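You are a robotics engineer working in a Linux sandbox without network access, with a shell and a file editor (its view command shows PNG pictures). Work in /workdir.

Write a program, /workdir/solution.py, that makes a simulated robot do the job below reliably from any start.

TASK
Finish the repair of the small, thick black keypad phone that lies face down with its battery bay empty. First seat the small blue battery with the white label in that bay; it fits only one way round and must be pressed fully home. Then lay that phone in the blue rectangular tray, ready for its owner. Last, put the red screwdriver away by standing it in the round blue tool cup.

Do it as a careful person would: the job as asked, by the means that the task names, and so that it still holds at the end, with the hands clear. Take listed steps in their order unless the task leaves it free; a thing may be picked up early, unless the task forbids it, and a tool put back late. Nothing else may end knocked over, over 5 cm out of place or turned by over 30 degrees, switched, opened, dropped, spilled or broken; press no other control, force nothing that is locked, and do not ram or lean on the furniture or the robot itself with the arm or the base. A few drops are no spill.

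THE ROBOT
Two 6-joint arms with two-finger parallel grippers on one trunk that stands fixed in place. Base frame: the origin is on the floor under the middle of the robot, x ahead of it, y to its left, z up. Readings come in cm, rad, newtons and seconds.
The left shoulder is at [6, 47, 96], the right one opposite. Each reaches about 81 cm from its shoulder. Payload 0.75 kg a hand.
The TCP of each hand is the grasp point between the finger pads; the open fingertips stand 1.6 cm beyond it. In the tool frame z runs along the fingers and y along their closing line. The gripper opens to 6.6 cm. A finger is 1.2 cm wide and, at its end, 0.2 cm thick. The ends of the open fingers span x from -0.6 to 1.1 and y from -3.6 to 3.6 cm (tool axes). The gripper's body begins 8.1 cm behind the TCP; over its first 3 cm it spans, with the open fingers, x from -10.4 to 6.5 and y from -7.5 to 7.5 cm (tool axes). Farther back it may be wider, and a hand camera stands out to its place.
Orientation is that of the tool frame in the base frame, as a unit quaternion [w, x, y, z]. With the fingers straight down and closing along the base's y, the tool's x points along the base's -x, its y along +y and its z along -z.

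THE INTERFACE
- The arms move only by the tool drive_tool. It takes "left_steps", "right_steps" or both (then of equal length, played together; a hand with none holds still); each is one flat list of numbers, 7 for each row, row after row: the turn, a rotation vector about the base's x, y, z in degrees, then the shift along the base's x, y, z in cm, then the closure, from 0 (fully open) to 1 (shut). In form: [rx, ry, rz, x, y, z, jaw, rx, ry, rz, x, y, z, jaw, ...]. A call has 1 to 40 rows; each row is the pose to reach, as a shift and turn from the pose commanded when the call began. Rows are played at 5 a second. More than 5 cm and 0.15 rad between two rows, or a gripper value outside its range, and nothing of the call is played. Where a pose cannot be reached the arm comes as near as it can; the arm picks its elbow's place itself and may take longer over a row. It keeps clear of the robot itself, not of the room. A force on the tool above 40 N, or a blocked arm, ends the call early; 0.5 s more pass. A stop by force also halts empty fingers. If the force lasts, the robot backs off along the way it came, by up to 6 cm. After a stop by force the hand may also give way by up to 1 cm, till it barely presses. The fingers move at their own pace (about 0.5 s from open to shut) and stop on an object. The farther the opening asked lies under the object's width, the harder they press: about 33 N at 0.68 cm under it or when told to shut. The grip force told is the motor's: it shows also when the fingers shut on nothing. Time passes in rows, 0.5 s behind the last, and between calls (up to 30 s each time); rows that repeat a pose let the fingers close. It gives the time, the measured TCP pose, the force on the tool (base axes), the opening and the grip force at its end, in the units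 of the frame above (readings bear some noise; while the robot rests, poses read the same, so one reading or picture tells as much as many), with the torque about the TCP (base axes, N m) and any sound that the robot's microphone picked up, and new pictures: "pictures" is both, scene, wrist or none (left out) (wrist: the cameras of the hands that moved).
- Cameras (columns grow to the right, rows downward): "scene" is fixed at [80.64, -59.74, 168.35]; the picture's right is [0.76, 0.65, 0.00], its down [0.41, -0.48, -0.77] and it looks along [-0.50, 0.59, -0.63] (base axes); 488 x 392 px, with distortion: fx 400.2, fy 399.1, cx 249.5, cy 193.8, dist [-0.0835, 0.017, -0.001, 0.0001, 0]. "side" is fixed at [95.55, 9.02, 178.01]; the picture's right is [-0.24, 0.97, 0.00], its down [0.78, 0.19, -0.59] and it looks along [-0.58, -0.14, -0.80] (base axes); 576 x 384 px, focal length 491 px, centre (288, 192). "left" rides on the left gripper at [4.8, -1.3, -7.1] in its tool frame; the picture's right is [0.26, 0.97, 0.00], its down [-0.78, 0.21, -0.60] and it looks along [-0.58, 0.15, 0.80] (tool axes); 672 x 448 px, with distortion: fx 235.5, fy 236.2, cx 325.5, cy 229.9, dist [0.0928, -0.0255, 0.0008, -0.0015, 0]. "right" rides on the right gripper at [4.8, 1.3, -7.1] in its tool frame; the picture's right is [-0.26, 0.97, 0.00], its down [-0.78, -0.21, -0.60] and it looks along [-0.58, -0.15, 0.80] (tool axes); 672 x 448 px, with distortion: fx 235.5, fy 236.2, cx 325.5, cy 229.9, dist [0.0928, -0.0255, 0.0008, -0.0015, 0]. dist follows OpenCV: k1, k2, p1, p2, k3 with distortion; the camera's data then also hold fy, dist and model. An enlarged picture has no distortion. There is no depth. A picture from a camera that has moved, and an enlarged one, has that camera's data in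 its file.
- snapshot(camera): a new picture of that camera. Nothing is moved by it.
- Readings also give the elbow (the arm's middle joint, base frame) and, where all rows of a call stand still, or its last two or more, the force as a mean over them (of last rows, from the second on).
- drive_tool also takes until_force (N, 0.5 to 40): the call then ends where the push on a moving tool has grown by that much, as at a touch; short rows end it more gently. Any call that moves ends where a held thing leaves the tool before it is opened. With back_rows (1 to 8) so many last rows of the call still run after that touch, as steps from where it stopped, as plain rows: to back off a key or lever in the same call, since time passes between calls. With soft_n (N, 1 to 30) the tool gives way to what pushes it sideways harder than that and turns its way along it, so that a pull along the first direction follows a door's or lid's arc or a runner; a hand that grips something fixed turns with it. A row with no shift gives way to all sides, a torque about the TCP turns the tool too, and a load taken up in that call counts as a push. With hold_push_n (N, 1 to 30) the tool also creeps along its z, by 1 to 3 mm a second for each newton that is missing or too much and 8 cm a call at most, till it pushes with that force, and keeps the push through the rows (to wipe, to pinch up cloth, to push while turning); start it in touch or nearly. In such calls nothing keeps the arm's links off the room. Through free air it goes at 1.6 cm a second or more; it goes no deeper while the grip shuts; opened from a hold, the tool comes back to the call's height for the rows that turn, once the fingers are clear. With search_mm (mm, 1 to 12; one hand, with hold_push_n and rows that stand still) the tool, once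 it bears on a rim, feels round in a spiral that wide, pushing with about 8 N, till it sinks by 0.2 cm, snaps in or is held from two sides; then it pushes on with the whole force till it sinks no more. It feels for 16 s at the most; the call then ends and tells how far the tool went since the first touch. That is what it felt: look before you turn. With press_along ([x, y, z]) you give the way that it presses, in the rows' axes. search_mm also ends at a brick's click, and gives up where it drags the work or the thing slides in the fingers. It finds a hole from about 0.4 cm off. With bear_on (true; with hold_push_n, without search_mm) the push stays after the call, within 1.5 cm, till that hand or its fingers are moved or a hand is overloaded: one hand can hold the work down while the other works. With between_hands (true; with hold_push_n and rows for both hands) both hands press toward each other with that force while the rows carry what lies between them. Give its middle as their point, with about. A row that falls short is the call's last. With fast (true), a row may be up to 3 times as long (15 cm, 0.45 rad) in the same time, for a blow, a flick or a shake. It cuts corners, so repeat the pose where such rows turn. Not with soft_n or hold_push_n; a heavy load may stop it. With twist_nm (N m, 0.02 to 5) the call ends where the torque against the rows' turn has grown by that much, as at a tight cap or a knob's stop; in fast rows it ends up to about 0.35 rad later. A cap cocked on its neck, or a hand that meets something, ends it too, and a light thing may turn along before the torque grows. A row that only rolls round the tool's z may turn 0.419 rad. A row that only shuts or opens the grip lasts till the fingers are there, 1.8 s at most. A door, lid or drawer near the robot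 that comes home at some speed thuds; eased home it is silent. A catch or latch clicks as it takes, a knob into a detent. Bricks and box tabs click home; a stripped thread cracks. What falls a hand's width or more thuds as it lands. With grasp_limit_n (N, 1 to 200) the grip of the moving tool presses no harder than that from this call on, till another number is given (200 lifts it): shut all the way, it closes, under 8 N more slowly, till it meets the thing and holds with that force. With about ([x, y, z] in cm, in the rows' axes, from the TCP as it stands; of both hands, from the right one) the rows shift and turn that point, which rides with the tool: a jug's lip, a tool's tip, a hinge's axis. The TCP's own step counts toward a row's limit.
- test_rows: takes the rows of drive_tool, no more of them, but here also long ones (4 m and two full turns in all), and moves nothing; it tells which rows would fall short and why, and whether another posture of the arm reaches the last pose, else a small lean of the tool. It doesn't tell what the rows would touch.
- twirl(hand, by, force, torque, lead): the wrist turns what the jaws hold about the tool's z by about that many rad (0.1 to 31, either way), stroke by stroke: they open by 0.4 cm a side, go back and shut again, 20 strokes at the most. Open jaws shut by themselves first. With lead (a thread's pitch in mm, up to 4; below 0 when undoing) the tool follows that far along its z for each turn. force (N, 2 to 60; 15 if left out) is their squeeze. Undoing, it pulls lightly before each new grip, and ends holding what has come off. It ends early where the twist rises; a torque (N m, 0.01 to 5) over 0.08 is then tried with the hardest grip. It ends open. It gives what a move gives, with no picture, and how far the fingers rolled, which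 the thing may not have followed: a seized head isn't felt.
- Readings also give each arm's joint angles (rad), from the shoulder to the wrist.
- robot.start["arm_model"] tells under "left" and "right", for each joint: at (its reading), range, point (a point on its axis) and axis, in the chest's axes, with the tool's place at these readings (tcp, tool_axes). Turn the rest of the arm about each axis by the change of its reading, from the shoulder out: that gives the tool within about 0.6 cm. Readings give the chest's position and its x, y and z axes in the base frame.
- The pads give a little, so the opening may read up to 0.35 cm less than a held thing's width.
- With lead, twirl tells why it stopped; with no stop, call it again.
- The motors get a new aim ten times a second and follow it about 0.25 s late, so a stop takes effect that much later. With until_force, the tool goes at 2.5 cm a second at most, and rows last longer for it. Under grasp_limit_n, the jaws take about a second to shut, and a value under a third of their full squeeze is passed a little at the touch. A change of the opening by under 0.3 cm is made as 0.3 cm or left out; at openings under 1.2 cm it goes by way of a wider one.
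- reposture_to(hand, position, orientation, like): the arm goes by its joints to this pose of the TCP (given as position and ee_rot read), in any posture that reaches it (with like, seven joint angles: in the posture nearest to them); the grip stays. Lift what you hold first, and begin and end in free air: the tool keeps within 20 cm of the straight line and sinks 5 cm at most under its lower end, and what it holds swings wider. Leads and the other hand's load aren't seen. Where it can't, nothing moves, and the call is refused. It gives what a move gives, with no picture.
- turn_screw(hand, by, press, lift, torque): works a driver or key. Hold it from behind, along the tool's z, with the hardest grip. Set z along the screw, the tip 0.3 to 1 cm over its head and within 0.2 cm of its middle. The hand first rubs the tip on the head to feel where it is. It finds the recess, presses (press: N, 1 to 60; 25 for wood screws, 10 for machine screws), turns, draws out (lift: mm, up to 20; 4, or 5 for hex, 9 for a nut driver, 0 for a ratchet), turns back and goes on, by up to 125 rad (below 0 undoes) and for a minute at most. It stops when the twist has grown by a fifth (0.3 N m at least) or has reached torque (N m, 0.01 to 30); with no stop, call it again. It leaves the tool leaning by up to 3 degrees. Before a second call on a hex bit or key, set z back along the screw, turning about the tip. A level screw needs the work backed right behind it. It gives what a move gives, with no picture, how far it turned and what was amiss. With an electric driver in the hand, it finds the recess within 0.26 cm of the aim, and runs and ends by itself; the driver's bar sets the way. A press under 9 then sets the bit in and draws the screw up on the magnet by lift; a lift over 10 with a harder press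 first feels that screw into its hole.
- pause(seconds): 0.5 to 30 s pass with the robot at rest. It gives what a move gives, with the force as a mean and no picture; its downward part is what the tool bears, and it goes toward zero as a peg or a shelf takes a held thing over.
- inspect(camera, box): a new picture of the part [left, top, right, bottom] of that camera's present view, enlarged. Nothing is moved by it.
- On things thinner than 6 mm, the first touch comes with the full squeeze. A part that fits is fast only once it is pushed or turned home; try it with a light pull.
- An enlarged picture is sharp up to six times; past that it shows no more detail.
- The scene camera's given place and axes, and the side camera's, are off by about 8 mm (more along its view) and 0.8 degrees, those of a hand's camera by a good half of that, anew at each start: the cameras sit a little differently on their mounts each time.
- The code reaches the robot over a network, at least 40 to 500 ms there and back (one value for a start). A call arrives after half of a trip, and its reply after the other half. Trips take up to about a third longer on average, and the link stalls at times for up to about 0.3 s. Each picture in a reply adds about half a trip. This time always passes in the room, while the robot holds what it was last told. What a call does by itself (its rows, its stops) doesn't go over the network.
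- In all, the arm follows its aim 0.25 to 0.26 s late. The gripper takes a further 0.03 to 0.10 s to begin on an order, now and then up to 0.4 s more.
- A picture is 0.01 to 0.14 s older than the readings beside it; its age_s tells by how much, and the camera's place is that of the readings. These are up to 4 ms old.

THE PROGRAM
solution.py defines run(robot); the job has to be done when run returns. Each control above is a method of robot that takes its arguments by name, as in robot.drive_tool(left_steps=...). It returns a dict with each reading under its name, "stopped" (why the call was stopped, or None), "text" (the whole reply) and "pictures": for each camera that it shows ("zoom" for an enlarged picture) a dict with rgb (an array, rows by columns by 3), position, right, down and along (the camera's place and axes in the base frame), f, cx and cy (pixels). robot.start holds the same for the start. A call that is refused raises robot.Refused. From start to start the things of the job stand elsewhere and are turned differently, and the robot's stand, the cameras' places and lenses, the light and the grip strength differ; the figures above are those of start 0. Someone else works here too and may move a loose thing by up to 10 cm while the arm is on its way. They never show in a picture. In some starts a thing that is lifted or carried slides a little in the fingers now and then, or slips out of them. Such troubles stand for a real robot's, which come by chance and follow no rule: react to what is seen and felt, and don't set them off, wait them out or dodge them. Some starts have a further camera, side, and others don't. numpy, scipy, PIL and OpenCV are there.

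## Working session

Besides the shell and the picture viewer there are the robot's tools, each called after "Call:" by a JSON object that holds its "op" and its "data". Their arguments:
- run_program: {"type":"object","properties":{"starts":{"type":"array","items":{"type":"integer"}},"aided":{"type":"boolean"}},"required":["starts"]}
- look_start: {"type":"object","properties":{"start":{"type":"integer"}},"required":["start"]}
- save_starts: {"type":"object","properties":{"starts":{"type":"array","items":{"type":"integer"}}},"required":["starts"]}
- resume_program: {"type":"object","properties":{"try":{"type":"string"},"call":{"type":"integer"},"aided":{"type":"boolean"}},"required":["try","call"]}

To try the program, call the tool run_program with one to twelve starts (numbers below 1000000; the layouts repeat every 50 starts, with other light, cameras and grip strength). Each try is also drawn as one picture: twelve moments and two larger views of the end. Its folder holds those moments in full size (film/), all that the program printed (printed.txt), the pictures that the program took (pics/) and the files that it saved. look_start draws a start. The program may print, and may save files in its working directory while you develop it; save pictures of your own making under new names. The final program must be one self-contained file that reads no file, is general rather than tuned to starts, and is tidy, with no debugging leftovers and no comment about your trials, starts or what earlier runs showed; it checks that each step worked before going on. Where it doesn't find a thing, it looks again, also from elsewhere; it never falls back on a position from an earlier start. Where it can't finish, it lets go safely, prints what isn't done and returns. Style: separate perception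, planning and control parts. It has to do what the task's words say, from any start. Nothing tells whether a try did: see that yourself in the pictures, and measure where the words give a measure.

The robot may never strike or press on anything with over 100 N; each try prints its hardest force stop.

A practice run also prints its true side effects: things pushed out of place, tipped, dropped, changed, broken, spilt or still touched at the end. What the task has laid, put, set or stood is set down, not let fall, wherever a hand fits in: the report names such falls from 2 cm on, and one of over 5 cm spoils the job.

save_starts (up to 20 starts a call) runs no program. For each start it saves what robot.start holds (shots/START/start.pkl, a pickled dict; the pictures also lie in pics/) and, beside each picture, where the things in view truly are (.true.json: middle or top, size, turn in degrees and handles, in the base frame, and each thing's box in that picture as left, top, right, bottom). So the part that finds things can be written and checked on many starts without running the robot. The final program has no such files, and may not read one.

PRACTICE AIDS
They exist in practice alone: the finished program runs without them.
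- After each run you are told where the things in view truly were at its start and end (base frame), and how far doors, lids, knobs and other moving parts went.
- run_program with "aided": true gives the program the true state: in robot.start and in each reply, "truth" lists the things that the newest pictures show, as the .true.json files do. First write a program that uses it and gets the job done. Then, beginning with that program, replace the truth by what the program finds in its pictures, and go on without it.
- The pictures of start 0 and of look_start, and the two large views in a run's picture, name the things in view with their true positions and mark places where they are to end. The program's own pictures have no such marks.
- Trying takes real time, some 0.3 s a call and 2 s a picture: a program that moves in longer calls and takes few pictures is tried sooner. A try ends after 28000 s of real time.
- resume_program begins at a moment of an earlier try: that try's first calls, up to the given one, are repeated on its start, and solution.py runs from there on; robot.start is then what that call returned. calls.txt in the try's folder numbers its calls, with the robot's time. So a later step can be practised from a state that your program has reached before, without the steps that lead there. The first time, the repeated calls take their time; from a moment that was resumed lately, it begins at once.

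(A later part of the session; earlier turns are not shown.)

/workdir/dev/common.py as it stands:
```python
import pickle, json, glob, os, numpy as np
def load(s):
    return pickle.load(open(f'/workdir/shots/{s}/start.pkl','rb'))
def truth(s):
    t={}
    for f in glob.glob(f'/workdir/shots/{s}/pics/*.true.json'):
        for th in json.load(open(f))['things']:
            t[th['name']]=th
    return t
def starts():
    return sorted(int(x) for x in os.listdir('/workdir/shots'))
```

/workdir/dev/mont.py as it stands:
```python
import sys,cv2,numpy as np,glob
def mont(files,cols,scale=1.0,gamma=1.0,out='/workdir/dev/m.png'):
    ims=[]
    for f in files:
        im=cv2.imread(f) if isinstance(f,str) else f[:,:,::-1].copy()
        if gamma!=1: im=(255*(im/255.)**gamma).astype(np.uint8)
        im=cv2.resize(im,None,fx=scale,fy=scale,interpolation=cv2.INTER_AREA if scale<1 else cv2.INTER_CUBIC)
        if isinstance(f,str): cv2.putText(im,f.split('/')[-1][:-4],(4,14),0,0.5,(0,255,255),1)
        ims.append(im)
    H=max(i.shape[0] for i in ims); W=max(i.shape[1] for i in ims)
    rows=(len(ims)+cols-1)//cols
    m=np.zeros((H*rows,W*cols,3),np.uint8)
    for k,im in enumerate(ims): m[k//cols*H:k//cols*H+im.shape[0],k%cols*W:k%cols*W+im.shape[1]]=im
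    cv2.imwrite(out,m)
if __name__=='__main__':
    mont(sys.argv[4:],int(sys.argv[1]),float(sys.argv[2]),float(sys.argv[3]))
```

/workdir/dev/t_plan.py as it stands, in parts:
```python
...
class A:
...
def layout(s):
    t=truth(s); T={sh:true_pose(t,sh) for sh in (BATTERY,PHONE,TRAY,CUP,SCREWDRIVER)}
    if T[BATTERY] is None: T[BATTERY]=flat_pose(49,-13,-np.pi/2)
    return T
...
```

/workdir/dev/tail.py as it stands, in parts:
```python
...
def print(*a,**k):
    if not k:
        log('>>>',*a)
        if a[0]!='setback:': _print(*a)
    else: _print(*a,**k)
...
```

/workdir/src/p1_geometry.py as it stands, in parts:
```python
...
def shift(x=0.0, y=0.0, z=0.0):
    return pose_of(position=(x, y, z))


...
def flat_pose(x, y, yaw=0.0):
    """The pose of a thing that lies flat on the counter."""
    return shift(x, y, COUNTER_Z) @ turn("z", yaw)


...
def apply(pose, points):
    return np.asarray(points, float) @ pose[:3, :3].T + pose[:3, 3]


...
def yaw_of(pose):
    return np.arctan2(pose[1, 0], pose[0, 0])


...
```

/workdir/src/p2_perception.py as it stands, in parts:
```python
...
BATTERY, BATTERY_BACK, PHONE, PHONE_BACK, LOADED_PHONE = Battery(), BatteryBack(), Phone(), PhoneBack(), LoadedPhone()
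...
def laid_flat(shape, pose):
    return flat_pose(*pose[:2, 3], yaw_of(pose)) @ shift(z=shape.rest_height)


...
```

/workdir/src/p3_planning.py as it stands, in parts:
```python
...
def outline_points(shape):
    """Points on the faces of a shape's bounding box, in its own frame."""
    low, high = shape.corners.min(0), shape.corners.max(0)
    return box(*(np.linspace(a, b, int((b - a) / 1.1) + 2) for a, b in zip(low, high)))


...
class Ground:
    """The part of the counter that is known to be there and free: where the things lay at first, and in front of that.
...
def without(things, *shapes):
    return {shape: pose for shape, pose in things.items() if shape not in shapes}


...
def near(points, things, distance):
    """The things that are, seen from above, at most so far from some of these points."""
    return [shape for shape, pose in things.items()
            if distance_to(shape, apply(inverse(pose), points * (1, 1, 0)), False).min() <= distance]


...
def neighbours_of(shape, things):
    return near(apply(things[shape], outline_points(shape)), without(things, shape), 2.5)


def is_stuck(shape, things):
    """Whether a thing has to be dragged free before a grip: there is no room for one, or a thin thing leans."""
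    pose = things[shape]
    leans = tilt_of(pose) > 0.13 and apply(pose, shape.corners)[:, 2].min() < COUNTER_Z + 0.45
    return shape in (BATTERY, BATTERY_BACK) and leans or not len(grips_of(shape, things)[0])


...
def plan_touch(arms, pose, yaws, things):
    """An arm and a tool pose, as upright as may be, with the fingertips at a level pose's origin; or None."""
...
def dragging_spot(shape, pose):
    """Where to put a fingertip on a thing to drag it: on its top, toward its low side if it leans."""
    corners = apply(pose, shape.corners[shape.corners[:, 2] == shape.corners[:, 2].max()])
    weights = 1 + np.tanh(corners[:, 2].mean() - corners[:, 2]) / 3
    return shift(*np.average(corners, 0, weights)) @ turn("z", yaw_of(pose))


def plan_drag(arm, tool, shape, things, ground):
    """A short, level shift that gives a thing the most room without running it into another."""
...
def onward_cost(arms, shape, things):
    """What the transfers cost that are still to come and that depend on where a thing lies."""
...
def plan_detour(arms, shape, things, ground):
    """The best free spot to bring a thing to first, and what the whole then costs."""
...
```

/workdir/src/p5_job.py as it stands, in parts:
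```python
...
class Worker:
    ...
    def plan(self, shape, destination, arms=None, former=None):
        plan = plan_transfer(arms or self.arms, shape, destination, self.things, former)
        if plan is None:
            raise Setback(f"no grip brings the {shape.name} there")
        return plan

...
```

View /workdir/runs/056_start625/film.png

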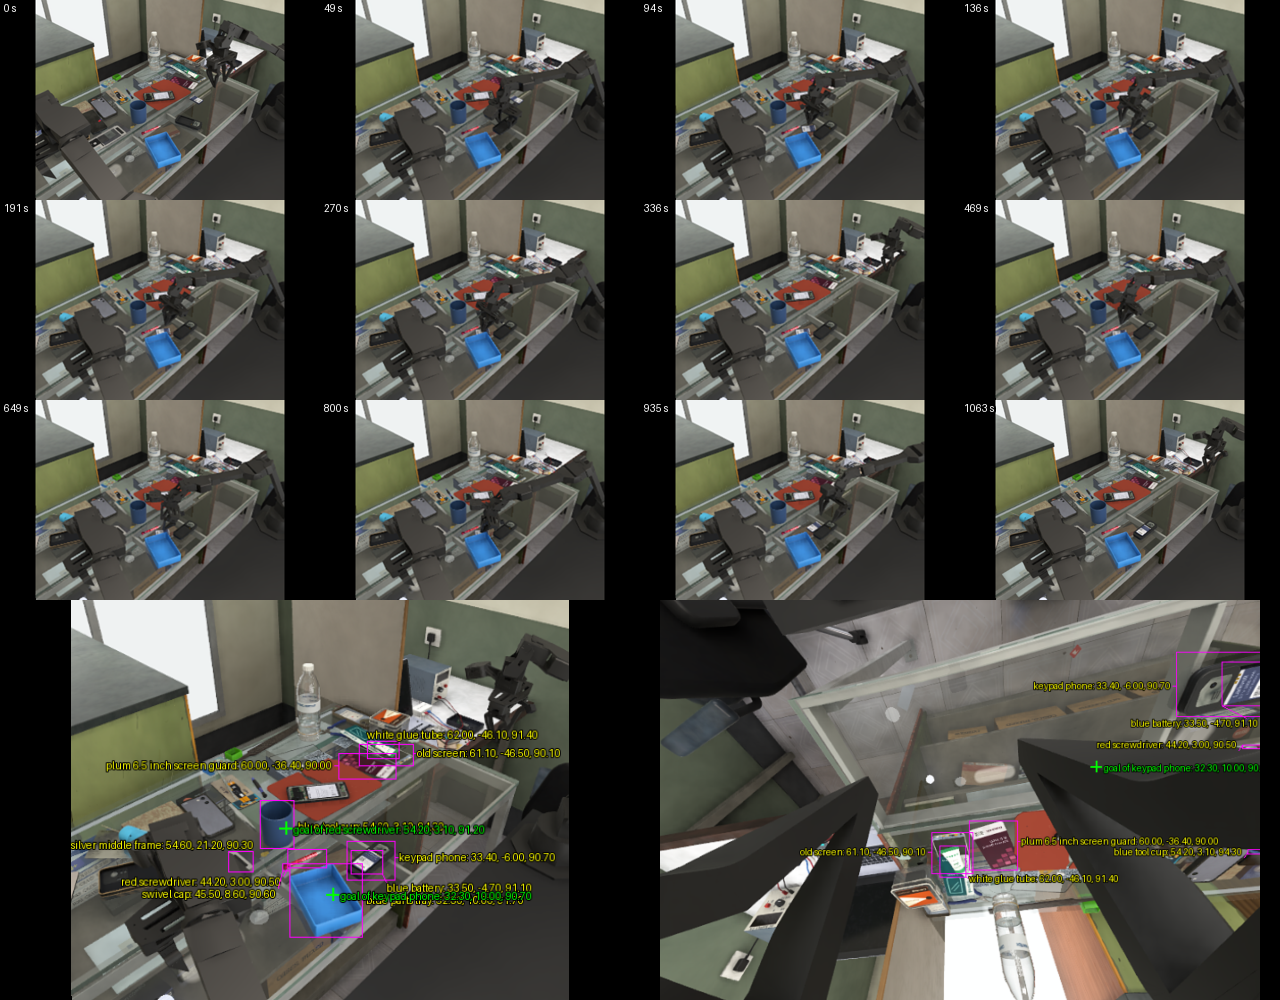

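```bash
cd /workdir; sed -n '/^678 /,/^740 /p' runs/056_start625/log.txt | cut -c1-180; for d in runs/056*; do echo $d; grep ">>>" $d/log.txt | cut -c1-120; done
```

```text
678  873.3   GRIP 0.0
679  875.2     slide [ 0.01 -0.02  0.33] 0.2
679  875.2   settle [ 0.01 -0.02  0.33] 0.2 h 3.33
680  877.2     slide [ 0.06 -0.05  0.23] 0.6
681  878.6     slide [-0.14 -0.   -0.11] 0.5
681  878.6   settle [-0.14 -0.   -0.11] 0.5 h 0.89
682  882.7 PRESS 3 False h 0.51
683  885.9     slide [ 0.06 -0.7  -1.82] 2.4
684  887.6     slide [ 0.32 -0.07 -0.11] 0.3
687  889.0 v292_Batter doubt 2.0 sup 1.00 seen 0.83 delta [-0.01 -0.   -0.    0.04 -0.3   0.07] TRUE err (0.7 -0.3 -0.1) foot 90.0
687  889.0   lean right [ 5.52  2.81 -2.69] dz 0.70
688  890.4   viewpoint ['battery'] [ 0.   -1.56  2.75]
689  892.0   travel right [40.18 -0.67 96.07] err [-0.13 -0.02  0.58] 0.6 q [ 0.97  0.81  0.83 -0.1   1.23  0.04]
690  892.0 v293_Batter doubt 2.1661177879288323 sup 1.00 seen 1.00 delta [-0.07  0.04  0.14  0.11 -0.09  0.03] TRUE err (0.7 -0.4 -0.1) foot 90.0
690  892.0   lean right [ 5.55  2.67 -2.68] dz 0.56
691  892.0 v294_Tray_FAIL doubt 2.8687039393972222
692  892.0 v295_Screwd doubt 2.6074011918033753 sup 0.85 seen 1.00 delta [-0.1   0.09 -0.38 -2.11 -0.1  -0.05] TRUE err (1.1 -0.2 0.3) foot 89.9
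693  892.0 v296_Phone_FAIL doubt 2.0
693  892.0 detour [ 32.46  -8.49  90.     0.     0.   180.  ] 9.964915818877165
693  892.0 PLAN battery right cost 3.9 y 1.3 tilt 30 roll 0 cam +1 goal tilt 30
694  896.7   viewpoint ['battery'] [ 0.   -2.06  3.4 ]
695  899.9   travel right [39.19 -2.52 95.38] err [ 0.13  0.06 -0.12] 0.4 q [ 0.96  0.62  1.23 -0.14  0.82  0.07]
696  899.9 v297_Batter doubt 2.1185441001389957 sup 1.00 seen 1.00 delta [ 0.28  0.01 -0.15 -0.04 -0.    0.62] TRUE err (0.5 -0.2 0.5) foot 90.0
696  899.9   lean right [ 5.52  2.7  -2.68] dz 0.71
697  899.9 v298_Tray_FAIL doubt 2.952313168987373
698  899.9 v299_Screwd doubt 2.707047084596702 sup 0.81 seen 1.00 delta [ 0.95  0.68  0.33  0.42 -0.69 -1.58] TRUE err (0.0 -0.7 -1.3) foot 89.9
699  899.9 v300_Phone doubt 2.0 sup 1.00 seen 0.20 delta [ 0.38 -0.27 -0.06 -0.73 -0.3   0.94] TRUE err (0.5 -0.3 1.3) foot 90.0
701  899.9 v301_Cup doubt 2.0 sup 1.00 seen 1.00 delta [ 0.08  0.06  0.17 -0.18  0.14  0.  ] TRUE err (0.3 -0.7 -161.0) foot 90.0
701  899.9   watch []
703  899.9 v302_Tray doubt 2.0 sup 0.83 seen 1.00 delta [ 0.04 -0.05  0.07 -0.21  0.3   0.16] TRUE err (-0.4 -0.9 -0.7) foot 90.0
703  899.9   watch []
703  899.9 PLAN battery right cost 4.3 y 1.3 tilt 30 roll 0 cam +1 goal tilt 30
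704  904.8   viewpoint ['battery'] [-1.26  0.    1.91]
705  906.4   travel right [37.72 -0.3  93.89] err [-0.1  -0.09  0.02] 0.2 q [ 1.02  0.66  1.23 -0.17  0.79  0.14]
706  906.4 v303_Batter doubt 0.8 sup 0.91 seen 1.00 delta [-0.07 -0.07  0.07 -0.24  0.12  0.05] TRUE err (0.6 -0.2 0.6) foot 90.0
706  906.4   lean right [ 5.4   2.94 -2.7 ] dz 0.66
707  906.4 v304_Tray doubt 1.0264175403798297 sup 1.00 seen 0.34 delta [ 0.64 -0.18 -0.35  0.39 -0.42  0.6 ] TRUE err (0.8 0.2 0.6) foot 90.0
708  906.4 v305_Screwd doubt 0.985024005785567 sup 0.92 seen 0.97 delta [ 0.07 -0.04  0.3   0.25 -0.04 -0.59] TRUE err (-0.0 -0.7 -1.9) foot 89.9
709  906.4 v306_Phone doubt 0.8 sup 0.93 seen 0.31 delta [ 0.31 -0.29 -0.03 -0.29 -0.45  1.05] TRUE err (0.6 -0.3 1.4) foot 90.0
711  910.1     slide [-0.25 -0.04 -0.16] 0.1
712  911.5     slide [ 0.04 -0.07  0.07] 0.3
712  911.5   settle [ 0.04 -0.07  0.07] 0.3 h 1.05
713  913.0     slide [ 0.2  -0.04  0.24] 0.3
714  914.4     slide [-0.03  0.03  0.07] 0.2
715  915.8     slide [-0.05  0.03  0.08] 0.2
716  917.1     slide [ 0.02  0.04 -0.1 ] 0.2
716  917.1   settle [ 0.02  0.04 -0.1 ] 0.2 h -0.01
717  917.1 v307_Batter doubt 0.3 sup 0.91 seen 1.00 delta [ 0.1   0.05 -0.    0.07 -0.08  0.19] TRUE err (0.4 -0.2 0.8) foot 90.0
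717  917.1   lean right [ 5.41  2.84 -2.69] dz 0.66
718  918.6     slide [ 0.1   0.   -0.07] 0.2
719  919.9     slide [-0.01 -0.09 -0.09] 0.1
720  921.3     slide [-0.07  0.02  0.13] 0.4
721  922.6     slide [0.01 0.13 0.17] 0.3
721  922.6   settle [0.01 0.13 0.17] 0.3 h 0.26
722  923.8   GRIP 3.75
723  925.5     slide [-0.02 -0.16 -0.84] 0.7
724  927.0     slide [0.12 0.13 0.11] 0.2
725  927.0 v308_held sup 0.90 seen 0.90 delta [ 0.07  0.02 -0.03  0.18 -0.14 -0.4 ]
725  927.0 >>> OFFSET [1.42 0.1  0.   0.   0.   1.27]
725  927.0   viewpoint ['phone'] [-1.68 -1.68  2.2 ]
726  932.7 STOPPED stopped in row 23 (right hand): the held thing left the tool; the commanded pose is now the measured one
726  932.7 >>> setback: the battery slipped out of the fingers
729  934.0 v309_Batter doubt 2.0 sup 1.00 seen 1.00 delta [-0.03 -0.03 -0.05 -0.2  -0.05  0.02] TRUE err (0.0 -0.2 1.7) foot 90.0
729  934.0   lean right [ 4.85  2.17 -2.67] dz 1.09
730  935.4   viewpoint ['battery'] [0.  0.  1.5]
731  940.6   travel right [38.61 -4.27 94.69] err [-0.09 -0.17 -0.03] 0.3 q [ 0.93  0.85  0.81 -0.02  1.44 -0.65]
732  940.6 v310_Batter doubt 2.0 sup 1.00 seen 1.00 delta [-0.67  0.34  0.73  0.11  0.13 -1.27] TRUE err (0.8 -0.6 0.4) foot 90.0
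732  940.6   lean right [ 4.97  2.29 -2.68] dz 0.36
733  940.6 v311_Screwd doubt 2.6186831220936235 sup 0.88 seen 1.00 delta [-0.73 -0.34 -0.1  -0.95  0.11  1.79] TRUE err (0.8 -0.5 -0.1) foot 89.9
734  940.6 v312_Phone_FAIL doubt 2.0
735  943.8   viewpoint ['battery'] [0.  0.  2.5]
736  945.2   travel right [39.26 -4.63 94.69] err [-0.    0.13  0.04] 0.3 q [ 0.92  0.86  0.77 -0.03  1.48 -0.64]
737  945.2 v313_Batter doubt 1.6 sup 1.00 seen 1.00 delta [-0.   -0.03 -0.03  0.06 -0.09 -0.14] TRUE err (0.7 -0.6 0.3) foot 90.0
737  945.2   lean right [ 5.02  2.2  -2.67] dz 0.39
738  945.2 v314_Screwd doubt 2.1792792071246714 sup 0.85 seen 1.00 delta [-0.08 -0.22 -0.22 -1.49  0.19 -0.  ] TRUE err (0.9 -0.3 -0.1) foot 89.9
739  945.2 v315_Phone_FAIL doubt 1.6
739  945.2 DRAG battery [ 2.75 -4.76  0.  ] [ 39.25  -4.86  90.     0.     0.   176.29] tilt 0
740  948.6   GRIP 0.0
runs/056_start611
 28   57.6 >>> OFFSET [ 0.51 -0.06  0.    0.    0.   -4.83]
 53   98.5 >>> setback: the battery lies askew
 83  150.4 >>> Done: the battery is home, the phone lies in the tray and the screwdriver stands in the cup.
runs/056_start616
 56   79.2 >>> OFFSET [ 0.71 -0.06  0.    0.    0.    3.36]
 86  115.5 >>> setback: the battery lies askew
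116  153.6 >>> Done: the battery is home, the phone lies in the tray and the screwdriver stands in the cup.
runs/056_start620
 30   42.6 >>> OFFSET [ 1.46 -0.08  0.    0.    0.    0.94]
 31   46.8 >>> setback: the battery slipped out of the fingers
 53   68.6 >>> OFFSET [ 1.46 -0.08  0.    0.    0.    0.94]
 92  120.4 >>> setback: the battery lies askew
121  163.8 >>> Done: the battery is home, the phone lies in the tray and the screwdriver stands in the cup.
runs/056_start625
 53   71.1 >>> OFFSET [ 1.62 -0.14  0.    0.    0.    2.29]
 57   81.9 >>> setback: the battery slipped out of the fingers
167  206.9 >>> setback: no grip brings the battery there
273  326.5 >>> setback: no grip brings the battery there
391  486.5 >>> setback: no grip brings the battery there
514  647.1 >>> setback: no grip brings the battery there
636  809.2 >>> setback: no grip brings the battery there
725  927.0 >>> OFFSET [1.42 0.1  0.   0.   0.   1.27]
726  932.7 >>> setback: the battery slipped out of the fingers
766  981.0 >>> OFFSET [1.42 0.1  0.   0.   0.   1.27]
802 1017.3 >>> setback: the battery lies askew
829 1054.9 >>> Done: the battery is home, the phone lies in the tray and the screwdriver stands in the cup.
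runs/056_start630
 60  101.5 >>> OFFSET [-0.68  0.04  0.    0.    0.    4.36]
 84  136.4 >>> setback: the battery lies askew
112  176.6 >>> Done: the battery is home, the phone lies in the tray and the screwdriver stands in the cup.
runs/056_start639
 30   49.6 >>> setback: the phone slipped out of the fingers
 74   94.6 >>> OFFSET [ 0.73 -0.    0.    0.    0.    0.3 ]
 92  121.1 >>> setback: the battery slipped out of the fingers
116  147.9 >>> Done: the battery is home, the phone lies in the tray and the screwdriver stands in the cup.
runs/056_start645
 55   91.0 >>> OFFSET [ 0.72  0.09  0.    0.    0.   -0.42]
 56   97.0 >>> setback: the battery slipped out of the fingers
 82  121.0 >>> OFFSET [-1.    0.03  0.    0.    0.    1.24]
106  151.6 >>> setback: the battery lies askew
132  191.2 >>> Done: the battery is home, the phone lies in the tray and the screwdriver stands in the cup.
runs/056_start646
 60  100.9 >>> OFFSET [-0.86 -0.11  0.    0.    0.    0.53]
 99  160.9 >>> Done: the battery is home, the phone lies in the tray and the screwdriver stands in the cup.
```

```bash
cd /workdir; cat dev/t_plan.py; cat dev/tail.py; cat dev/edit.py
```

```text
from lib import *
from common import *
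class A:
    def __init__(s,start,side): s.side=side; s.kinematics=Kinematics(start,side); s.hand=Hand(); s.failed_holds=[]
    def strain(s,p,slack=1.0): return s.kinematics.strain(p,slack)
def desc(p):
    if p is None: return 'none'
    h=p.hold; tip=apply(h,FINGERTIP); tilt=-np.degrees(np.arcsin(h[2,0]))
    return '%s %.1f y%.1f t%.0f'%(p.arm.side[0],p.cost,tip[1],tilt)
def layout(s):
    t=truth(s); T={sh:true_pose(t,sh) for sh in (BATTERY,PHONE,TRAY,CUP,SCREWDRIVER)}
    if T[BATTERY] is None: T[BATTERY]=flat_pose(49,-13,-np.pi/2)
    return T
if __name__=='__main__':
  d=load(0); arms=[A(d,x) for x in ('left','right')]
  for s in range(int(sys.argv[1]),int(sys.argv[2])):
    T=layout(s); t0=time.time()
    ground=Ground(T)
    out='%d: '%s
    direct=onward_cost(arms,PHONE,T); spot,c=plan_detour(arms,PHONE,T,ground)
    out+='direct %.1f detour %.1f '%(direct,c)
    if c+1<direct:
        out+='[%s to (%.0f,%.0f,%.0f)] '%(desc(plan_transfer(arms,PHONE,on_counter(spot),T)),*spot[:2,3],np.degrees(yaw_of(spot))); T[PHONE]=spot
    out+='bat[%s] pho[%s] '%(desc(plan_transfer(arms,BATTERY,IN_BAY,T)),desc(plan_transfer(arms,PHONE,IN_TRAY,T)))
    T=without(T,PHONE,BATTERY)
    direct=onward_cost(arms,SCREWDRIVER,T); spot,c=plan_detour(arms,SCREWDRIVER,T,ground)
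    out+='| direct %.1f detour %.1f '%(direct,c)
    if c+1.5<direct:
        out+='[%s to (%.0f,%.0f,%.0f)] '%(desc(plan_transfer(arms,SCREWDRIVER,on_counter(spot),T)),*spot[:2,3],np.degrees(yaw_of(spot))); T[SCREWDRIVER]=spot
    p=plan_transfer(arms,SCREWDRIVER,IN_CUP,T)
    out+='scr[%s]'%desc(p)
    if p: out+=' tool %.0f'%np.degrees(np.arccos(-(p.goal@p.hold)[2,2]))
    print(out,'%.0fs'%(time.time()-t0),flush=True)


import pickle, time, sys, traceback
np.set_printoptions(suppress=True,precision=2,linewidth=170)
LOG=open('log.txt','w'); CLK=[0.0,0]; TRUTH={}
def log(*a): print('%3d %6.1f'%(CLK[1],CLK[0]),*a,file=LOG,flush=True)
NAMES={'battery':'blue battery','phone':'keypad phone','phone with its battery':'keypad phone','tray':'blue parts tray','cup':'blue tool cup','screwdriver':'red screwdriver'}
def P6(p): return np.r_[p[:3,3],np.degrees(rotation_vector(p))]
def terr(shape,p):
    t=TRUTH.get(NAMES[shape.name])
    if not t: return ''
    return 'TRUE err (%.1f %.1f %.1f) foot %.1f'%(p[0,3]-t['centre'][0],p[1,3]-t['centre'][1],(np.degrees(yaw_of(p))-t['yaw']+180)%360-180,t['foot_top_z'][0])
COUNT=[0]
def keep(view,items,tag):
    COUNT[0]+=1; n='v%03d_%s'%(COUNT[0],tag)
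    pickle.dump((cv2.imencode('.png',np.uint8(view.rgb))[1],{k:(v if k!='hidden' else cv2.imencode('.png',v)[1]) for k,v in view.__dict__.items() if k not in('rgb','_images')},[(type(s).__name__,p) for s,p in items],dict(TRUTH)),open(n+'.pkl','wb'))
    return n
class Spy:
    def __init__(s,robot): s.robot=robot; s.start=robot.start; s.Refused=robot.Refused; TRUTH.update({t['name']:t for t in robot.start.get('truth',[])})
    def __getattr__(s,n):
        def f(**kw):
            CLK[1]+=1
            r=getattr(s.robot,n)(**kw); CLK[0]=r.get('clock',CLK[0])
            TRUTH.update({t['name']:t for t in r.get('truth',[])})
            if r.get('stopped'): log('STOPPED',r['stopped'])
            if 'heard:' in r['text']: log('HEARD',r['text'].partition('heard:')[2].split('\n')[0])
            for side in ('left','right'):
                f=r.get(side+'_wrist_force')
                if f is not None and side+'_steps' in kw and abs(f[2])>11: log('FORCE',side,f)
            return r
        return f
def wrap(owner,name,after):
    f=globals()[name] if owner is None else getattr(owner,name)
    def g(*a,**k):
        r=f(*a,**k); after(r,*a,**k); return r
    if owner is None: globals()[name]=g
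    else: setattr(owner,name,g)
def _rec(r,shape,view,guess,doubt):
    n=keep(view,[(shape,r.pose if r else guess),(shape,guess)],type(shape).__name__[:6]+('' if r else '_FAIL'))
    log(n,'doubt',doubt,*(('sup %.2f seen %.2f'%(r.support,r.seen),'delta',P6(inverse(guess)@r.pose),terr(shape,r.pose)) if r else ()))
wrap(None,'recognise',_rec)
def _held(r,shape,view,guess,pivot):
    n=keep(view,[(shape,r.pose if r else guess),(shape,guess)],'held'+('' if r else '_FAIL'))
    log(n,*(('sup %.2f seen %.2f'%(r.support,r.seen),'delta',P6(inverse(guess)@r.pose)) if r else ()))
wrap(None,'recognise_held',_held)
def _hang(r,view,guess,pivot):
    n=keep(view,[(SCREWDRIVER,r.pose if r else guess),(SCREWDRIVER,guess)],'hang'+('' if r else '_FAIL'))
    log(n,*(('sup %.2f'%r.support,'delta',P6(inverse(guess)@r.pose)) if r else ()))
wrap(None,'recognise_hanging',_hang)
wrap(None,'find_fingers',lambda r,v:log('fingers %.2f'%r.support,P6(r.pose)))
wrap(None,'red_in_cup',lambda r,v,c:log(keep(v,[(CUP,c)],'red'),'red',r))
wrap(None,'viewpoint',lambda r,arm,shown,work,*a:log('  viewpoint',[s.name[:7] for s in shown],None if r is None else (r-work)[:3,3]))
wrap(None,'plan_detour',lambda r,*a:log('detour',None if r[0] is None else P6(r[0]),r[1]))
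wrap(Lookout,'accept',lambda r,l,arm,*a:log('  lean',arm.side,np.degrees(Rotation.from_matrix(arm.lean).as_rotvec()),'dz %.2f'%arm.offset[2]))
wrap(Arm,'settle',lambda r,arm,t,*a,**k:log('  settle',(arm.pose-t)[:3,3],'%.1f'%np.degrees(gap(arm.pose,t)[1]),'h %.2f'%height_of(arm.pose,arm.hand)))
wrap(Arm,'travel',lambda r,arm,t,*a:log('  travel',arm.side,t[:3,3],'err',(arm.pose-t)[:3,3],'%.1f'%np.degrees(gap(arm.pose,t)[1]),'q',arm.kinematics.joints(arm.reading)))
wrap(Arm,'set_opening',lambda r,arm,o:log('  GRIP',arm.hand.opening) if o==0 else None)
wrap(Arm,'press',lambda r,arm,f,*a:log('PRESS',f,arm.snap_heard,'h %.2f'%height_of(arm.pose,arm.hand)))
wrap(Arm,'slide',lambda r,arm,t,*a:log('    slide',(arm.pose-t)[:3,3],'%.1f'%np.degrees(gap(arm.pose,t)[1])))
wrap(None,'in_bay',lambda r,o:log('BAY',r,P6(o)))
wrap(None,'in_tray',lambda r,t:log('TRAY',r,P6(inverse(t[TRAY])@t[LOADED_PHONE])))
wrap(Lookout,'was_moved',lambda r,l,s:log('  watch',[s.name] if r else []))
wrap(None,'plan_drag',lambda r,arm,tool,shape,things,g:log('DRAG',shape.name,r,P6(things[shape]),'tilt %.0f'%np.degrees(tilt_of(things[shape]))))
wrap(Worker,'let_go',lambda r,*a:log('LET GO'))
wrap(Worker,'plan',lambda r,w,shape,*a:log('PLAN',shape.name,r.arm.side,'cost %.1f'%r.cost,'y %.1f tilt %.0f roll %.0f'%(apply(r.hold,FINGERTIP)[1],-np.degrees(np.arcsin(r.hold[2,0])),np.degrees(np.arcsin(r.hold[2,1]))),'cam %+d'%np.sign(r.hold[1,0]),'goal tilt %.0f'%np.degrees(np.arccos(-(r.goal@r.hold)[2,2]))))
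_print=print
def print(*a,**k):
    if not k:
        log('>>>',*a)
        if a[0]!='setback:': _print(*a)
    else: _print(*a,**k)
_run=run
def run(robot):
    try: _run(Spy(robot))
    except Exception: log(traceback.format_exc()); raise
class Edit:
    def __init__(s,p): s.p='/workdir/src/'+p; s.s=open(s.p).read()
    def rep(s,a,b):
        assert s.s.count(a)==1,(s.s.count(a),a); s.s=s.s.replace(a,b)
    def span(s,a,b,new):
        i=s.s.index(a); j=len(s.s) if b is None else s.s.index(b,i+1); s.s=s.s[:i]+new+s.s[j:]
    def save(s): open(s.p,'w').write(s.s)
```

```bash
cd /workdir; cat src/p4_control.py
```

```text
# ---------------------------------------------------------------- control: the arms

class Setback(Exception):
    """Something went wrong that a fresh attempt may put right."""


class Lost(Setback):
    """A thing was not found anywhere."""


class Arm:
    """One arm with its gripper and camera.

    The readings are off by a lean and an offset that change slowly with the posture. They are
    measured against things that lie flat, and `pose` and all targets are free of them.
    """
    play = np.array([2.5, 19, 5, 1, 2, 2]) * 1e-3
    sag = np.array([0, 26, 0, 0, 0, 0]) * 1e-3
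    least_bend = 0.5

    def __init__(self, robot, side):
        self.robot, self.side = robot, side
        self.kinematics = Kinematics(robot.start, side)
        self.lean, self.offset, self.mount = np.eye(3), np.zeros(3), np.eye(4)
        self.hand, self.jaw, self.snap_heard, self.failed_holds = Hand(), 0.0, False, []
        self.note(robot.start)
        self.first_picture, self.first_reading = robot.start["pictures"][side], self.reading

    def note(self, reply):
        w, x, y, z = reply[self.side + "_ee_rot"]
        self.reading = pose_of(Rotation.from_quat([x, y, z, w]).as_matrix(), reply[self.side + "_position"])
        self.hand.opening = float(reply[self.side + "_opening"])
        self.bears_on = reply[self.side + "_wrist_force"][2] > 15

    @property
    def pose(self):
        return pose_of(self.lean @ self.reading[:3, :3], self.reading[:3, 3] + self.offset)

    def as_read(self, pose):
        return pose_of(self.lean.T @ pose[:3, :3], pose[:3, 3] - self.offset)

    def strain(self, poses, slack=1.0):
        return self.kinematics.strain(poses, slack)

    def levelled(self, seen, yaw=None):
        """The turn about the tool that makes a pose level, and gives it this yaw if given; and the pose so turned."""
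        rotation = rotation_by(unit(np.cross(seen[:3, 2], (0, 0, 1))) * tilt_of(seen))
        if yaw is not None:
            rotation = rotation_by((0, 0, yaw - yaw_of(rotation @ seen[:3, :3]))) @ rotation
        tool = self.pose[:3, 3]
        return rotation, pose_of(rotation @ seen[:3, :3], tool + rotation @ (seen[:3, 3] - tool))

    def drive(self, readings, **options):
        """Play a row for each of these poses, given as they would be read."""
        base, reply = self.reading, None
        for first in range(0, len(readings), 40):
            chunk = readings[first:first + 40]
            rows = [[*np.degrees(rotation_vector(pose @ inverse(base))), *(pose - base)[:3, 3], self.jaw] for pose in chunk]
            reply = self.robot.drive_tool(**{self.side + "_steps": np.ravel(rows).tolist()}, **options)
            self.note(reply)
            self.snap_heard |= any(sound in reply["text"].partition("heard:")[2] for sound in ("snap", "click"))
            base = chunk[-1]
            if reply["stopped"]:
                break
        return reply

    def rows(self, corners, stride):
        """Poses that lead through the corners, each joint pushed through its play and let off at the end, less the arm's sag."""
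        start = joints = self.kinematics.joints(self.reading)
        points = []
        for corner in corners:
            target = self.kinematics.joints(self.as_read(corner), self.least_bend)
            change = target - joints
            span = max(np.abs(change[:3]) @ (60, 60, 45) + np.abs(change[3:5]).sum() * 20, np.abs(change[5]) * 28)
            if span < 0.02:
                continue
            push = np.clip(change / 0.002, -1, 1) * self.play
            points += [point + push for point in [joints, *between(joints, target, int(span / stride) + 1), target]]
            joints = target
        poses = [self.reading]
        for point in points + [joints]:
            pose = self.kinematics.forward(point - self.sag * (np.sin(point) - np.sin(start)))
            distance, angle = gap(poses[-1], pose)
            count = int(max(distance / 4.8, angle / 0.145)) + 1
            poses += [blend(poses[-1], pose, (step + 1) / count) for step in range(count)]
        return poses[1:]

    def move(self, *corners, stride=4.0):
        reply = self.drive(self.rows(corners, stride))
        if self.hand.load and self.hand.opening < 0.5 * HANDLING[self.hand.load].width:
            raise Setback(f"the {self.hand.load.name} slipped out of the fingers")
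        if reply["stopped"]:
            raise Setback(f"the {self.side} arm was stopped: {reply['stopped']}")

    def slide(self, target, stride=1.5):
        """Move along a straight line."""
        count = int(gap(self.pose, target)[0] / 5) + 1
        self.move(*(blend(self.pose, target, (step + 1) / count) for step in range(count)), stride=stride)

    def settle(self, target, tolerance=0.1, goes=4):
        """Move straight to a near target, and correct until the reading is within the tolerance or the hand bears on something."""
        for _ in range(goes):
            distance, angle = gap(self.pose, target)
            if distance + 4 * angle < tolerance or self.bears_on and target[2, 3] < self.pose[2, 3]:
                break
            self.slide(target)

    def touch_down(self, target, tolerance):
        """Lower the load to where it rests. It may touch early, and then every correction only adds to the push."""
        self.settle(target, tolerance, goes=2)

    def rise(self, height):
        """Move straight up. After a press that takes several goes, since the soft joints unwind first."""
        target = shift(z=height) @ self.pose
        for _ in range(6):
            self.slide(target)
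            if target[2, 3] - self.pose[2, 3] < 0.3 + 0.2 * height:
                break

    def travel(self, target, things):
        corners = route(self.kinematics, self.pose, target, self.hand, things)
        if corners is None:
            raise Setback(f"the {self.side} hand has no clear way")
        self.move(*corners, stride=3.0 if self.hand.load else 4.0)

    def set_opening(self, opening):
        self.jaw = float(np.clip(1 - opening / FULL_OPENING, 0, 1))
        self.drive([self.reading] * 2)

    def press(self, force, way=np.zeros(3)):
        """Press straight down for some seconds, then go along a level way while pressing on."""
        stroke = between(self.reading, shift(*way) @ self.reading, int(np.linalg.norm(way) / 0.4) + 1)
        self.drive([self.reading] * 14 + stroke, hold_push_n=force, press_along=[0, 0, -1])

    def eye(self):
        """The hand's camera in the tool frame, with the fingers and the load marked as hidden."""
        view = View(self.first_picture, self.mount @ inverse(self.first_reading))
        for hull in self.hand.hulls():
            view.hide(hull)
        return view

    def calibrate(self):
        """Find how the camera sits on its mount, from the open fingers before two backgrounds."""
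        first = View(self.first_picture, inverse(self.first_reading))
        sighting = find_fingers([first, View(zoom(self.robot, self.side, first, FINGERS.corners, 1.0), inverse(self.reading))])
        self.mount = inverse(sighting.pose)
        return sighting.support > 0.5

    def view(self, points=None, margin=0.0):
        """A new picture with the fingers marked as hidden, enlarged around some points if these are given."""
        if points is None:
            picture = self.robot.snapshot(camera=self.side)["pictures"][self.side]
        else:
            picture = zoom(self.robot, self.side, self.eye(), apply(inverse(self.pose), points), margin)
        view = View(picture, self.pose @ self.mount @ inverse(self.reading))
        for hull in finger_hulls(self.hand.opening):
            view.hide(apply(self.pose, hull))
        return view


def zoom(robot, camera, view, points, margin):
    """An enlarged picture of what a camera's view shows of some points and a margin around them."""
    pixels, pad = view.project(points), margin * view.scale(points)
    low = np.clip(pixels.min(0) - pad, 0, view.size - 60)
    high = np.clip(pixels.max(0) + pad, low + 60, view.size)
    return robot.inspect(camera=camera, box=[int(value) for value in (*low, *high)])["pictures"]["zoom"]


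# ---------------------------------------------------------------- control: looking

class FixedCamera:
    """A camera in the room. It remembers where it saw things that no hand has touched since.

    Its offset is measured against the first sighting of such a thing by a hand's camera.
    """

    def __init__(self, robot, name, arms):
        self.robot, self.name, self.arms = robot, name, arms
        self.eye = np.array(robot.start["pictures"][name]["position"])
        self.seen, self.offset = {}, None

    def view(self, points=None, margin=0.0):
        """A new picture with the hands marked as hidden, enlarged around some points if these are given."""
        if points is None:
            view = View(self.robot.snapshot(camera=self.name)["pictures"][self.name])
        else:
            view = View(zoom(self.robot, self.name, View(self.robot.start["pictures"][self.name]), points, margin))
        for arm in self.arms:
            for hull in arm.hand.hulls() + HAND_PARTS:
                view.hide(apply(arm.pose, hull), 0.6)
        return view

    def view_of(self, area):
        return self.view(box(area[:2], area[2:], (COUNTER_Z, COUNTER_Z + 4)))

    def grounded(self, shape, pose):
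        """A sighting slid along its ray to the counter, since the ray is known better than the distance."""
        return slid_to(COUNTER_Z + shape.rest_height, pose, self.eye)

    def hanging_over(self, cup, held, pivot):
        """Where a held screwdriver is seen to be against a cup that is taken to stand at this pose, or None."""
        view = self.view(np.vstack([apply(held, SCREWDRIVER.corners), apply(cup, CUP.corners)]), 4.0)
        sighting = recognise(CUP, view, cup, 2.0)
        if sighting:
            view.pose = shift(*(cup - self.grounded(CUP, sighting.pose))[:3, 3]) @ view.pose
            sighting = recognise_hanging(view, held, pivot)
        return sighting.pose if sighting else None

    def corrected(self, pose):
        return pose if self.offset is None else shift(*self.offset) @ pose


class Lookout:
    """Keeps the poses of the things that no hand holds, as the cameras show them."""
    area = (22, 72, -44, 48)
    tiles = ((24, 64, -38, 2), (24, 64, -16, 24), (24, 64, 6, 46))

    def __init__(self, robot, arms):
        self.cameras = [FixedCamera(robot, name, arms) for name in ("side", "scene") if name in robot.start["pictures"]]
        self.things = {}

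    def put(self, shape, pose):
        """Note a thing's pose. What lies on the thing goes along."""
        if shape in self.things:
            pose = like(shape, pose, self.things[shape])
            for rider in riders_of(shape, self.things):
                self.things[rider] = pose @ inverse(self.things[shape]) @ self.things[rider]
        self.things[shape] = pose

    def touch(self, shape):
        """Note that a thing may have been shifted or turned."""
        for camera in self.cameras:
            camera.seen.pop(shape, None)

    def take(self, shape):
        """Strike a thing off; gives its pose."""
        self.touch(shape)
        return self.things.pop(shape)

    def witness(self, shape, pose):
        """The fixed camera that saw a thing at about this pose, or None."""
        return next((camera for camera in self.cameras
                     if shape in camera.seen and not has_moved(shape, pose, camera.corrected(camera.seen[shape]), 4.5)), None)

    def rests(self, shape, pose):
        """Whether a thing seen at this pose lies on the bare counter."""
        if not shape.may_lean or self.witness(shape, pose) and lies_flat(shape, self.things[shape]) and tilt_of(pose) < 0.2:
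            return True
        level = abs(pose[2, 3] - COUNTER_Z - shape.rest_height) < 2.3 and tilt_of(pose) < 0.13
        return level and not supports_of(shape, pose, self.things)

    def put_as_seen(self, shape, pose):
        self.put(shape, laid_flat(shape, pose) if self.rests(shape, pose) else pose)

    def look_of(self, shape):
        return PHONE_BACK if shape is PHONE and riders_of(PHONE, self.things) else shape

    def is_masked(self, shape):
        """Whether a thing may not be recognised for what lies on it."""
        return shape is PHONE and any(covers_plate(rider, self.things) for rider in riders_of(PHONE, self.things))

    def spot(self, shape, view, area, enlarged):
        """Search a view for a thing; gives the likely pose that an enlarged picture bears out best, or None.

        A battery's plain back is too like other things to be looked for far from where the battery was.
        """
        def confirmed(candidates):
            for candidate in candidates:
                if candidate.support > 0.6 * shape.least_support:
                    close = enlarged(apply(candidate.pose, shape.corners), 2.5)
                    sighting = recognise(self.look_of(shape), close, candidate.pose, 2.0)
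                    if sighting and in_plain_view(shape, close, sighting):
                        yield sighting

        if shape is BATTERY_BACK:
            area = around(self.things[shape], 15)
        for lift in (0.0, 1.4, 3.0) if shape.may_lean and shape in self.things else (0.0,):
            sighting = best_of(confirmed(search(self.look_of(shape), view, area, lift)[:2]))
            if sighting:
                return sighting.pose
        return None

    def locate(self, camera, shape, view, area):
        """Search a fixed camera's view for a thing; gives its pose, or None."""
        pose = self.spot(shape, view, area, camera.view)
        if pose is None or supports_of(shape, camera.corrected(pose), self.things):
            return pose
        return camera.grounded(shape, pose)

    def note(self, camera, shape, pose):
        """Note a fixed camera's sighting."""
        self.touch(shape)
        self.put_as_seen(shape, camera.corrected(pose))
        camera.seen[shape] = pose

    def find(self, shapes):
        """Search the fixed cameras' pictures: where the things last were, whole, and in parts. Gives those not found."""
        missing = list(shapes)
        last = [around(self.things[shape], 14) for shape in shapes if shape in self.things]
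        for area, camera in itertools.product((*last, self.area, *self.tiles), self.cameras):
            view = missing and (camera.view() if area is self.area else camera.view_of(area))
            for shape in list(missing):
                pose = self.locate(camera, shape, view, area)
                if pose is not None:
                    self.note(camera, shape, pose)
                    missing.remove(shape)
        return missing

    def watch(self, shape):
        """Look for a thing with the fixed cameras around where it was; gives the camera that sees it, and its pose there."""
        area = around(self.things[shape], 13)
        for camera in sorted(self.cameras, key=lambda camera: shape not in camera.seen):
            pose = self.locate(camera, shape, camera.view_of(area), area)
            if pose is not None:
                return camera, pose
        return None, None

    def was_moved(self, shape):
        """Whether a fixed camera shows a thing at another place than before; that place is noted."""
        camera, pose = self.watch(shape)
        moved = camera and (has_moved(shape, pose, camera.seen[shape], 1.5) if shape in camera.seen
                            else has_moved(shape, camera.corrected(pose), self.things[shape], 4.5))
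        if moved:
            self.note(camera, shape, pose)
        return bool(moved)

    def sighting(self, arm, shape, doubt):
        """A hand camera's sighting of a thing, or None. The hand's lean makes the doubt grow with the distance."""
        guess = self.things[shape]
        doubt *= max(np.linalg.norm((arm.pose @ arm.eye().pose - guess)[:3, 3]) / 13, 1)
        return recognise(self.look_of(shape), self.covered(arm.view(apply(guess, shape.corners), doubt + 0.4), arm, shape), guess, doubt)

    def look(self, arm, shape, doubt):
        """Sight a thing with a hand's camera where it is expected; tells whether it was seen."""
        sighting = self.sighting(arm, shape, doubt)
        if sighting:
            self.accept(arm, shape, sighting.pose)
        return sighting is not None

    def glance(self, arm, shape, doubt):
        """Sight a thing on the side, if enough of it shows, and learn nothing else from it."""
        sighting = self.sighting(arm, shape, doubt)
        if sighting and sighting.seen > 0.45:
            self.put_as_seen(shape, sighting.pose)

    def look_around(self, arm, shape, area):
        """Search all of a hand camera's picture for a thing; tells whether it was seen."""
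        def view(*part):
            return self.covered(arm.view(*part), arm, None)

        pose = self.spot(shape, view(), area, view)
        if pose is not None:
            self.accept(arm, shape, pose)
        return pose is not None

    def covered(self, view, arm, shape):
        """The view with what the hand's load covers marked as hidden, and what lies on the thing."""
        if arm.hand.load:
            view.hide(apply(arm.pose @ arm.hand.grip, arm.hand.load.corners))
        for rider in riders_of(shape, self.things):
            view.hide(apply(self.things[rider], rider.corners))
        return view

    def measure_grip(self, arm):
        """Measure how the load lies in the hand; tells whether it was seen."""
        load, expected = arm.hand.load, arm.pose @ arm.hand.grip
        sighting = recognise_held(load, arm.view(apply(expected, load.corners), 1.5), expected, arm.hand.pivot())
        if sighting:
            arm.hand.grip = inverse(arm.pose) @ sighting.pose
        return sighting is not None

    def measure_over_cup(self, arm):
        """Measure with the fixed cameras how the held screwdriver hangs over the cup; tells how many saw both.

        Its turn is taken as a swing in the grip and a lean of the arm, its level shift as an error in the cup's place.
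        """
        cup, held, pivot = self.things[CUP], arm.pose @ arm.hand.grip, arm.hand.pivot()
        sightings = [(camera.eye, camera.hanging_over(cup, held, pivot)) for camera in self.cameras]
        sightings = [(eye, seen) for eye, seen in sightings if seen is not None]
        (x, y, z), swing, roll = triangulate(held, pivot, sightings)
        arm.hand.grip = nudged(arm.hand.grip, np.array([0, 0, 0, swing, 0, 0]), pivot)
        arm.lean, arm.offset = rotation_by(roll * held[:3, 2]) @ arm.lean, arm.offset + (0, 0, z)
        self.put(CUP, shift(-x, -y) @ cup)
        return len(sightings)

    def accept(self, arm, shape, seen):
        """Note a hand camera's sighting, and learn from it the errors of the arm and of the fixed camera."""
        camera = self.witness(shape, seen)
        if self.rests(shape, seen):
            rotation, level = arm.levelled(seen, yaw_of(like(shape, camera.seen[shape], seen)) if camera else None)
            seen = laid_flat(shape, level)
            arm.lean, arm.offset = rotation @ arm.lean, arm.offset + (seen - level)[:3, 3]
        self.put(shape, seen)
        if camera and camera.offset is None:
            camera.offset = (seen - camera.seen[shape])[:3, 3] * (1, 1, 0)
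            for other in without(camera.seen, shape):
                self.things[other] = camera.corrected(self.things[other])
```

```bash
cd /workdir/dev; cat lib.py | head -20; cat > t_hem.py <<'EOF'
from t_plan import *
d=load(0); arms=[A(d,x) for x in ('left','right')]
rng=np.random.default_rng(1)
tot=stuck=bad=0
for s in range(int(sys.argv[1]),int(sys.argv[2])):
    T=layout(s); ground=Ground(T)
    direct=onward_cost(arms,PHONE,T)
    if direct>4.5:
        spot,c=plan_detour(arms,PHONE,T,ground)
        if c+1<direct: T[PHONE]=spot
    T={k:laid_flat(k,v) if k.may_lean else v for k,v in T.items()}
    n=0
    while n<12:
        p=T[PHONE]@PHONE.seat
        a=rng.uniform(0,2*np.pi); r=rng.uniform(4,9)
        b=laid_flat(BATTERY,flat_pose(p[0,3]+r*np.cos(a),p[1,3]+r*np.sin(a),rng.uniform(0,2*np.pi)))
        if near(apply(b,outline_points(BATTERY)),without(T,BATTERY),0.05) or b[0,3]<ground.front+1: continue
        n+=1; tot+=1; U={**T,BATTERY:b}; hist=[]
        for k in range(4):
            if not is_stuck(BATTERY,U): break
            spot=dragging_spot(BATTERY,U[BATTERY]); plan=plan_touch(arms,spot,np.radians(range(0,360,30)),without(U,BATTERY))
            if plan is None: hist.append('noreach'); break
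            way=plan_drag(plan[0],plan[1],BATTERY,U,ground); hist.append(round(float(np.linalg.norm(way)),1))
            U[BATTERY]=shift(*way)@U[BATTERY]
        stuck+=bool(hist)
        if len(hist)>2 or 'noreach' in hist:
            bad+=1; print(s,np.round(b[:2,3],1),round(np.degrees(yaw_of(b))),hist,[x.name for x in neighbours_of(BATTERY,U)],flush=True)
print(tot,stuck,bad)
EOF
(timeout 560 python t_hem.py 0 25 > /tmp/h1.txt &) ; timeout 560 python t_hem.py 25 50 > /tmp/h2.txt; sleep 5; cat /tmp/h1.txt /tmp/h2.txt
```

```text
import glob
for f in sorted(glob.glob('/workdir/src/p*.py')): exec(compile(open(f).read(),f,'exec'))
import pickle, json, os, sys, time
from mont import mont
np.set_printoptions(suppress=True,precision=2,linewidth=170)
def overlay(view,items,g=0.7):
    im=(255*(view.rgb/255.)**g).astype(np.uint8).copy()
    im[view.hidden>0]=im[view.hidden>0]//2+np.uint8([0,50,0])
    for (shape,pose),c in zip(items,[(255,0,0),(255,255,0),(0,255,0),(0,255,255),(255,0,255)]*9):
        e=shape.edges(apply(inverse(pose),view.eye))
        for u in view.project(apply(pose,e[:,:3])):
            if abs(u).max()<3000: cv2.circle(im,(int(u[0]*16),int(u[1]*16)),12,c,-1,cv2.LINE_AA,4)
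    return im
NAMES={'battery':'blue battery','phone':'keypad phone','tray':'blue parts tray','cup':'blue tool cup','screwdriver':'red screwdriver'}
def true_pose(t,shape):
    t=t.get(NAMES[shape.name])
    return None if t is None else flat_pose(*t['centre'][:2],np.radians(t['yaw']))@shift(z=shape.rest_height)
SH={s.name:s for s in (BATTERY,PHONE,LOADED_PHONE,TRAY,CUP,SCREWDRIVER)}
def loadv(f):
    rgb,d,items=pickle.load(open(f,'rb')); v=View.__new__(View); v.__dict__.update(d); v.rgb=np.float32(rgb); v._images={}Traceback (most recent call last):
  File "/workdir/dev/t_hem.py", line 21, in <module>
    spot=dragging_spot(BATTERY,U[BATTERY]); plan=plan_touch(arms,spot,np.radians(range(0,360,30)),without(U,BATTERY))
                                                 ~~~~~~~~~~^^^^^^^^^^^^^^^^^^^^^^^^^^^^^^^^^^^^^^^^^^^^^^^^^^^^^^^^^^
  File "/workdir/src/p3_planning.py", line 476, in plan_touch
    costs = [5 * tilt ** 2 + 0.5 * abs(np.cos(yaw)) + 0.03 * gap(tool, arm.pose)[0] + 0.3 * gap(tool, arm.pose)[1]
                                                                       ^^^^^^^^
AttributeError: 'A' object has no attribute 'pose'
Traceback (most recent call last):
  File "/workdir/dev/t_hem.py", line 21, in <module>
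    spot=dragging_spot(BATTERY,U[BATTERY]); plan=plan_touch(arms,spot,np.radians(range(0,360,30)),without(U,BATTERY))
                                                 ~~~~~~~~~~^^^^^^^^^^^^^^^^^^^^^^^^^^^^^^^^^^^^^^^^^^^^^^^^^^^^^^^^^^
  File "/workdir/src/p3_planning.py", line 476, in plan_touch
    costs = [5 * tilt ** 2 + 0.5 * abs(np.cos(yaw)) + 0.03 * gap(tool, arm.pose)[0] + 0.3 * gap(tool, arm.pose)[1]
                                                                       ^^^^^^^^
AttributeError: 'A' object has no attribute 'pose'
```

```bash
cd /workdir/dev; sed -i 's/^rng=np.random.default_rng(1)/rng=np.random.default_rng(1)\nfor a in arms: a.pose=shift(25,0.87*a.kinematics.shoulder[1],113)@turn("y",np.pi)/' t_hem.py
(timeout 560 python t_hem.py 0 25 > /tmp/h1.txt &) ; timeout 560 python t_hem.py 25 50 > /tmp/h2.txt; sleep 5; cat /tmp/h1.txt /tmp/h2.txt
```

```text
300 21 0
300 27 0
```

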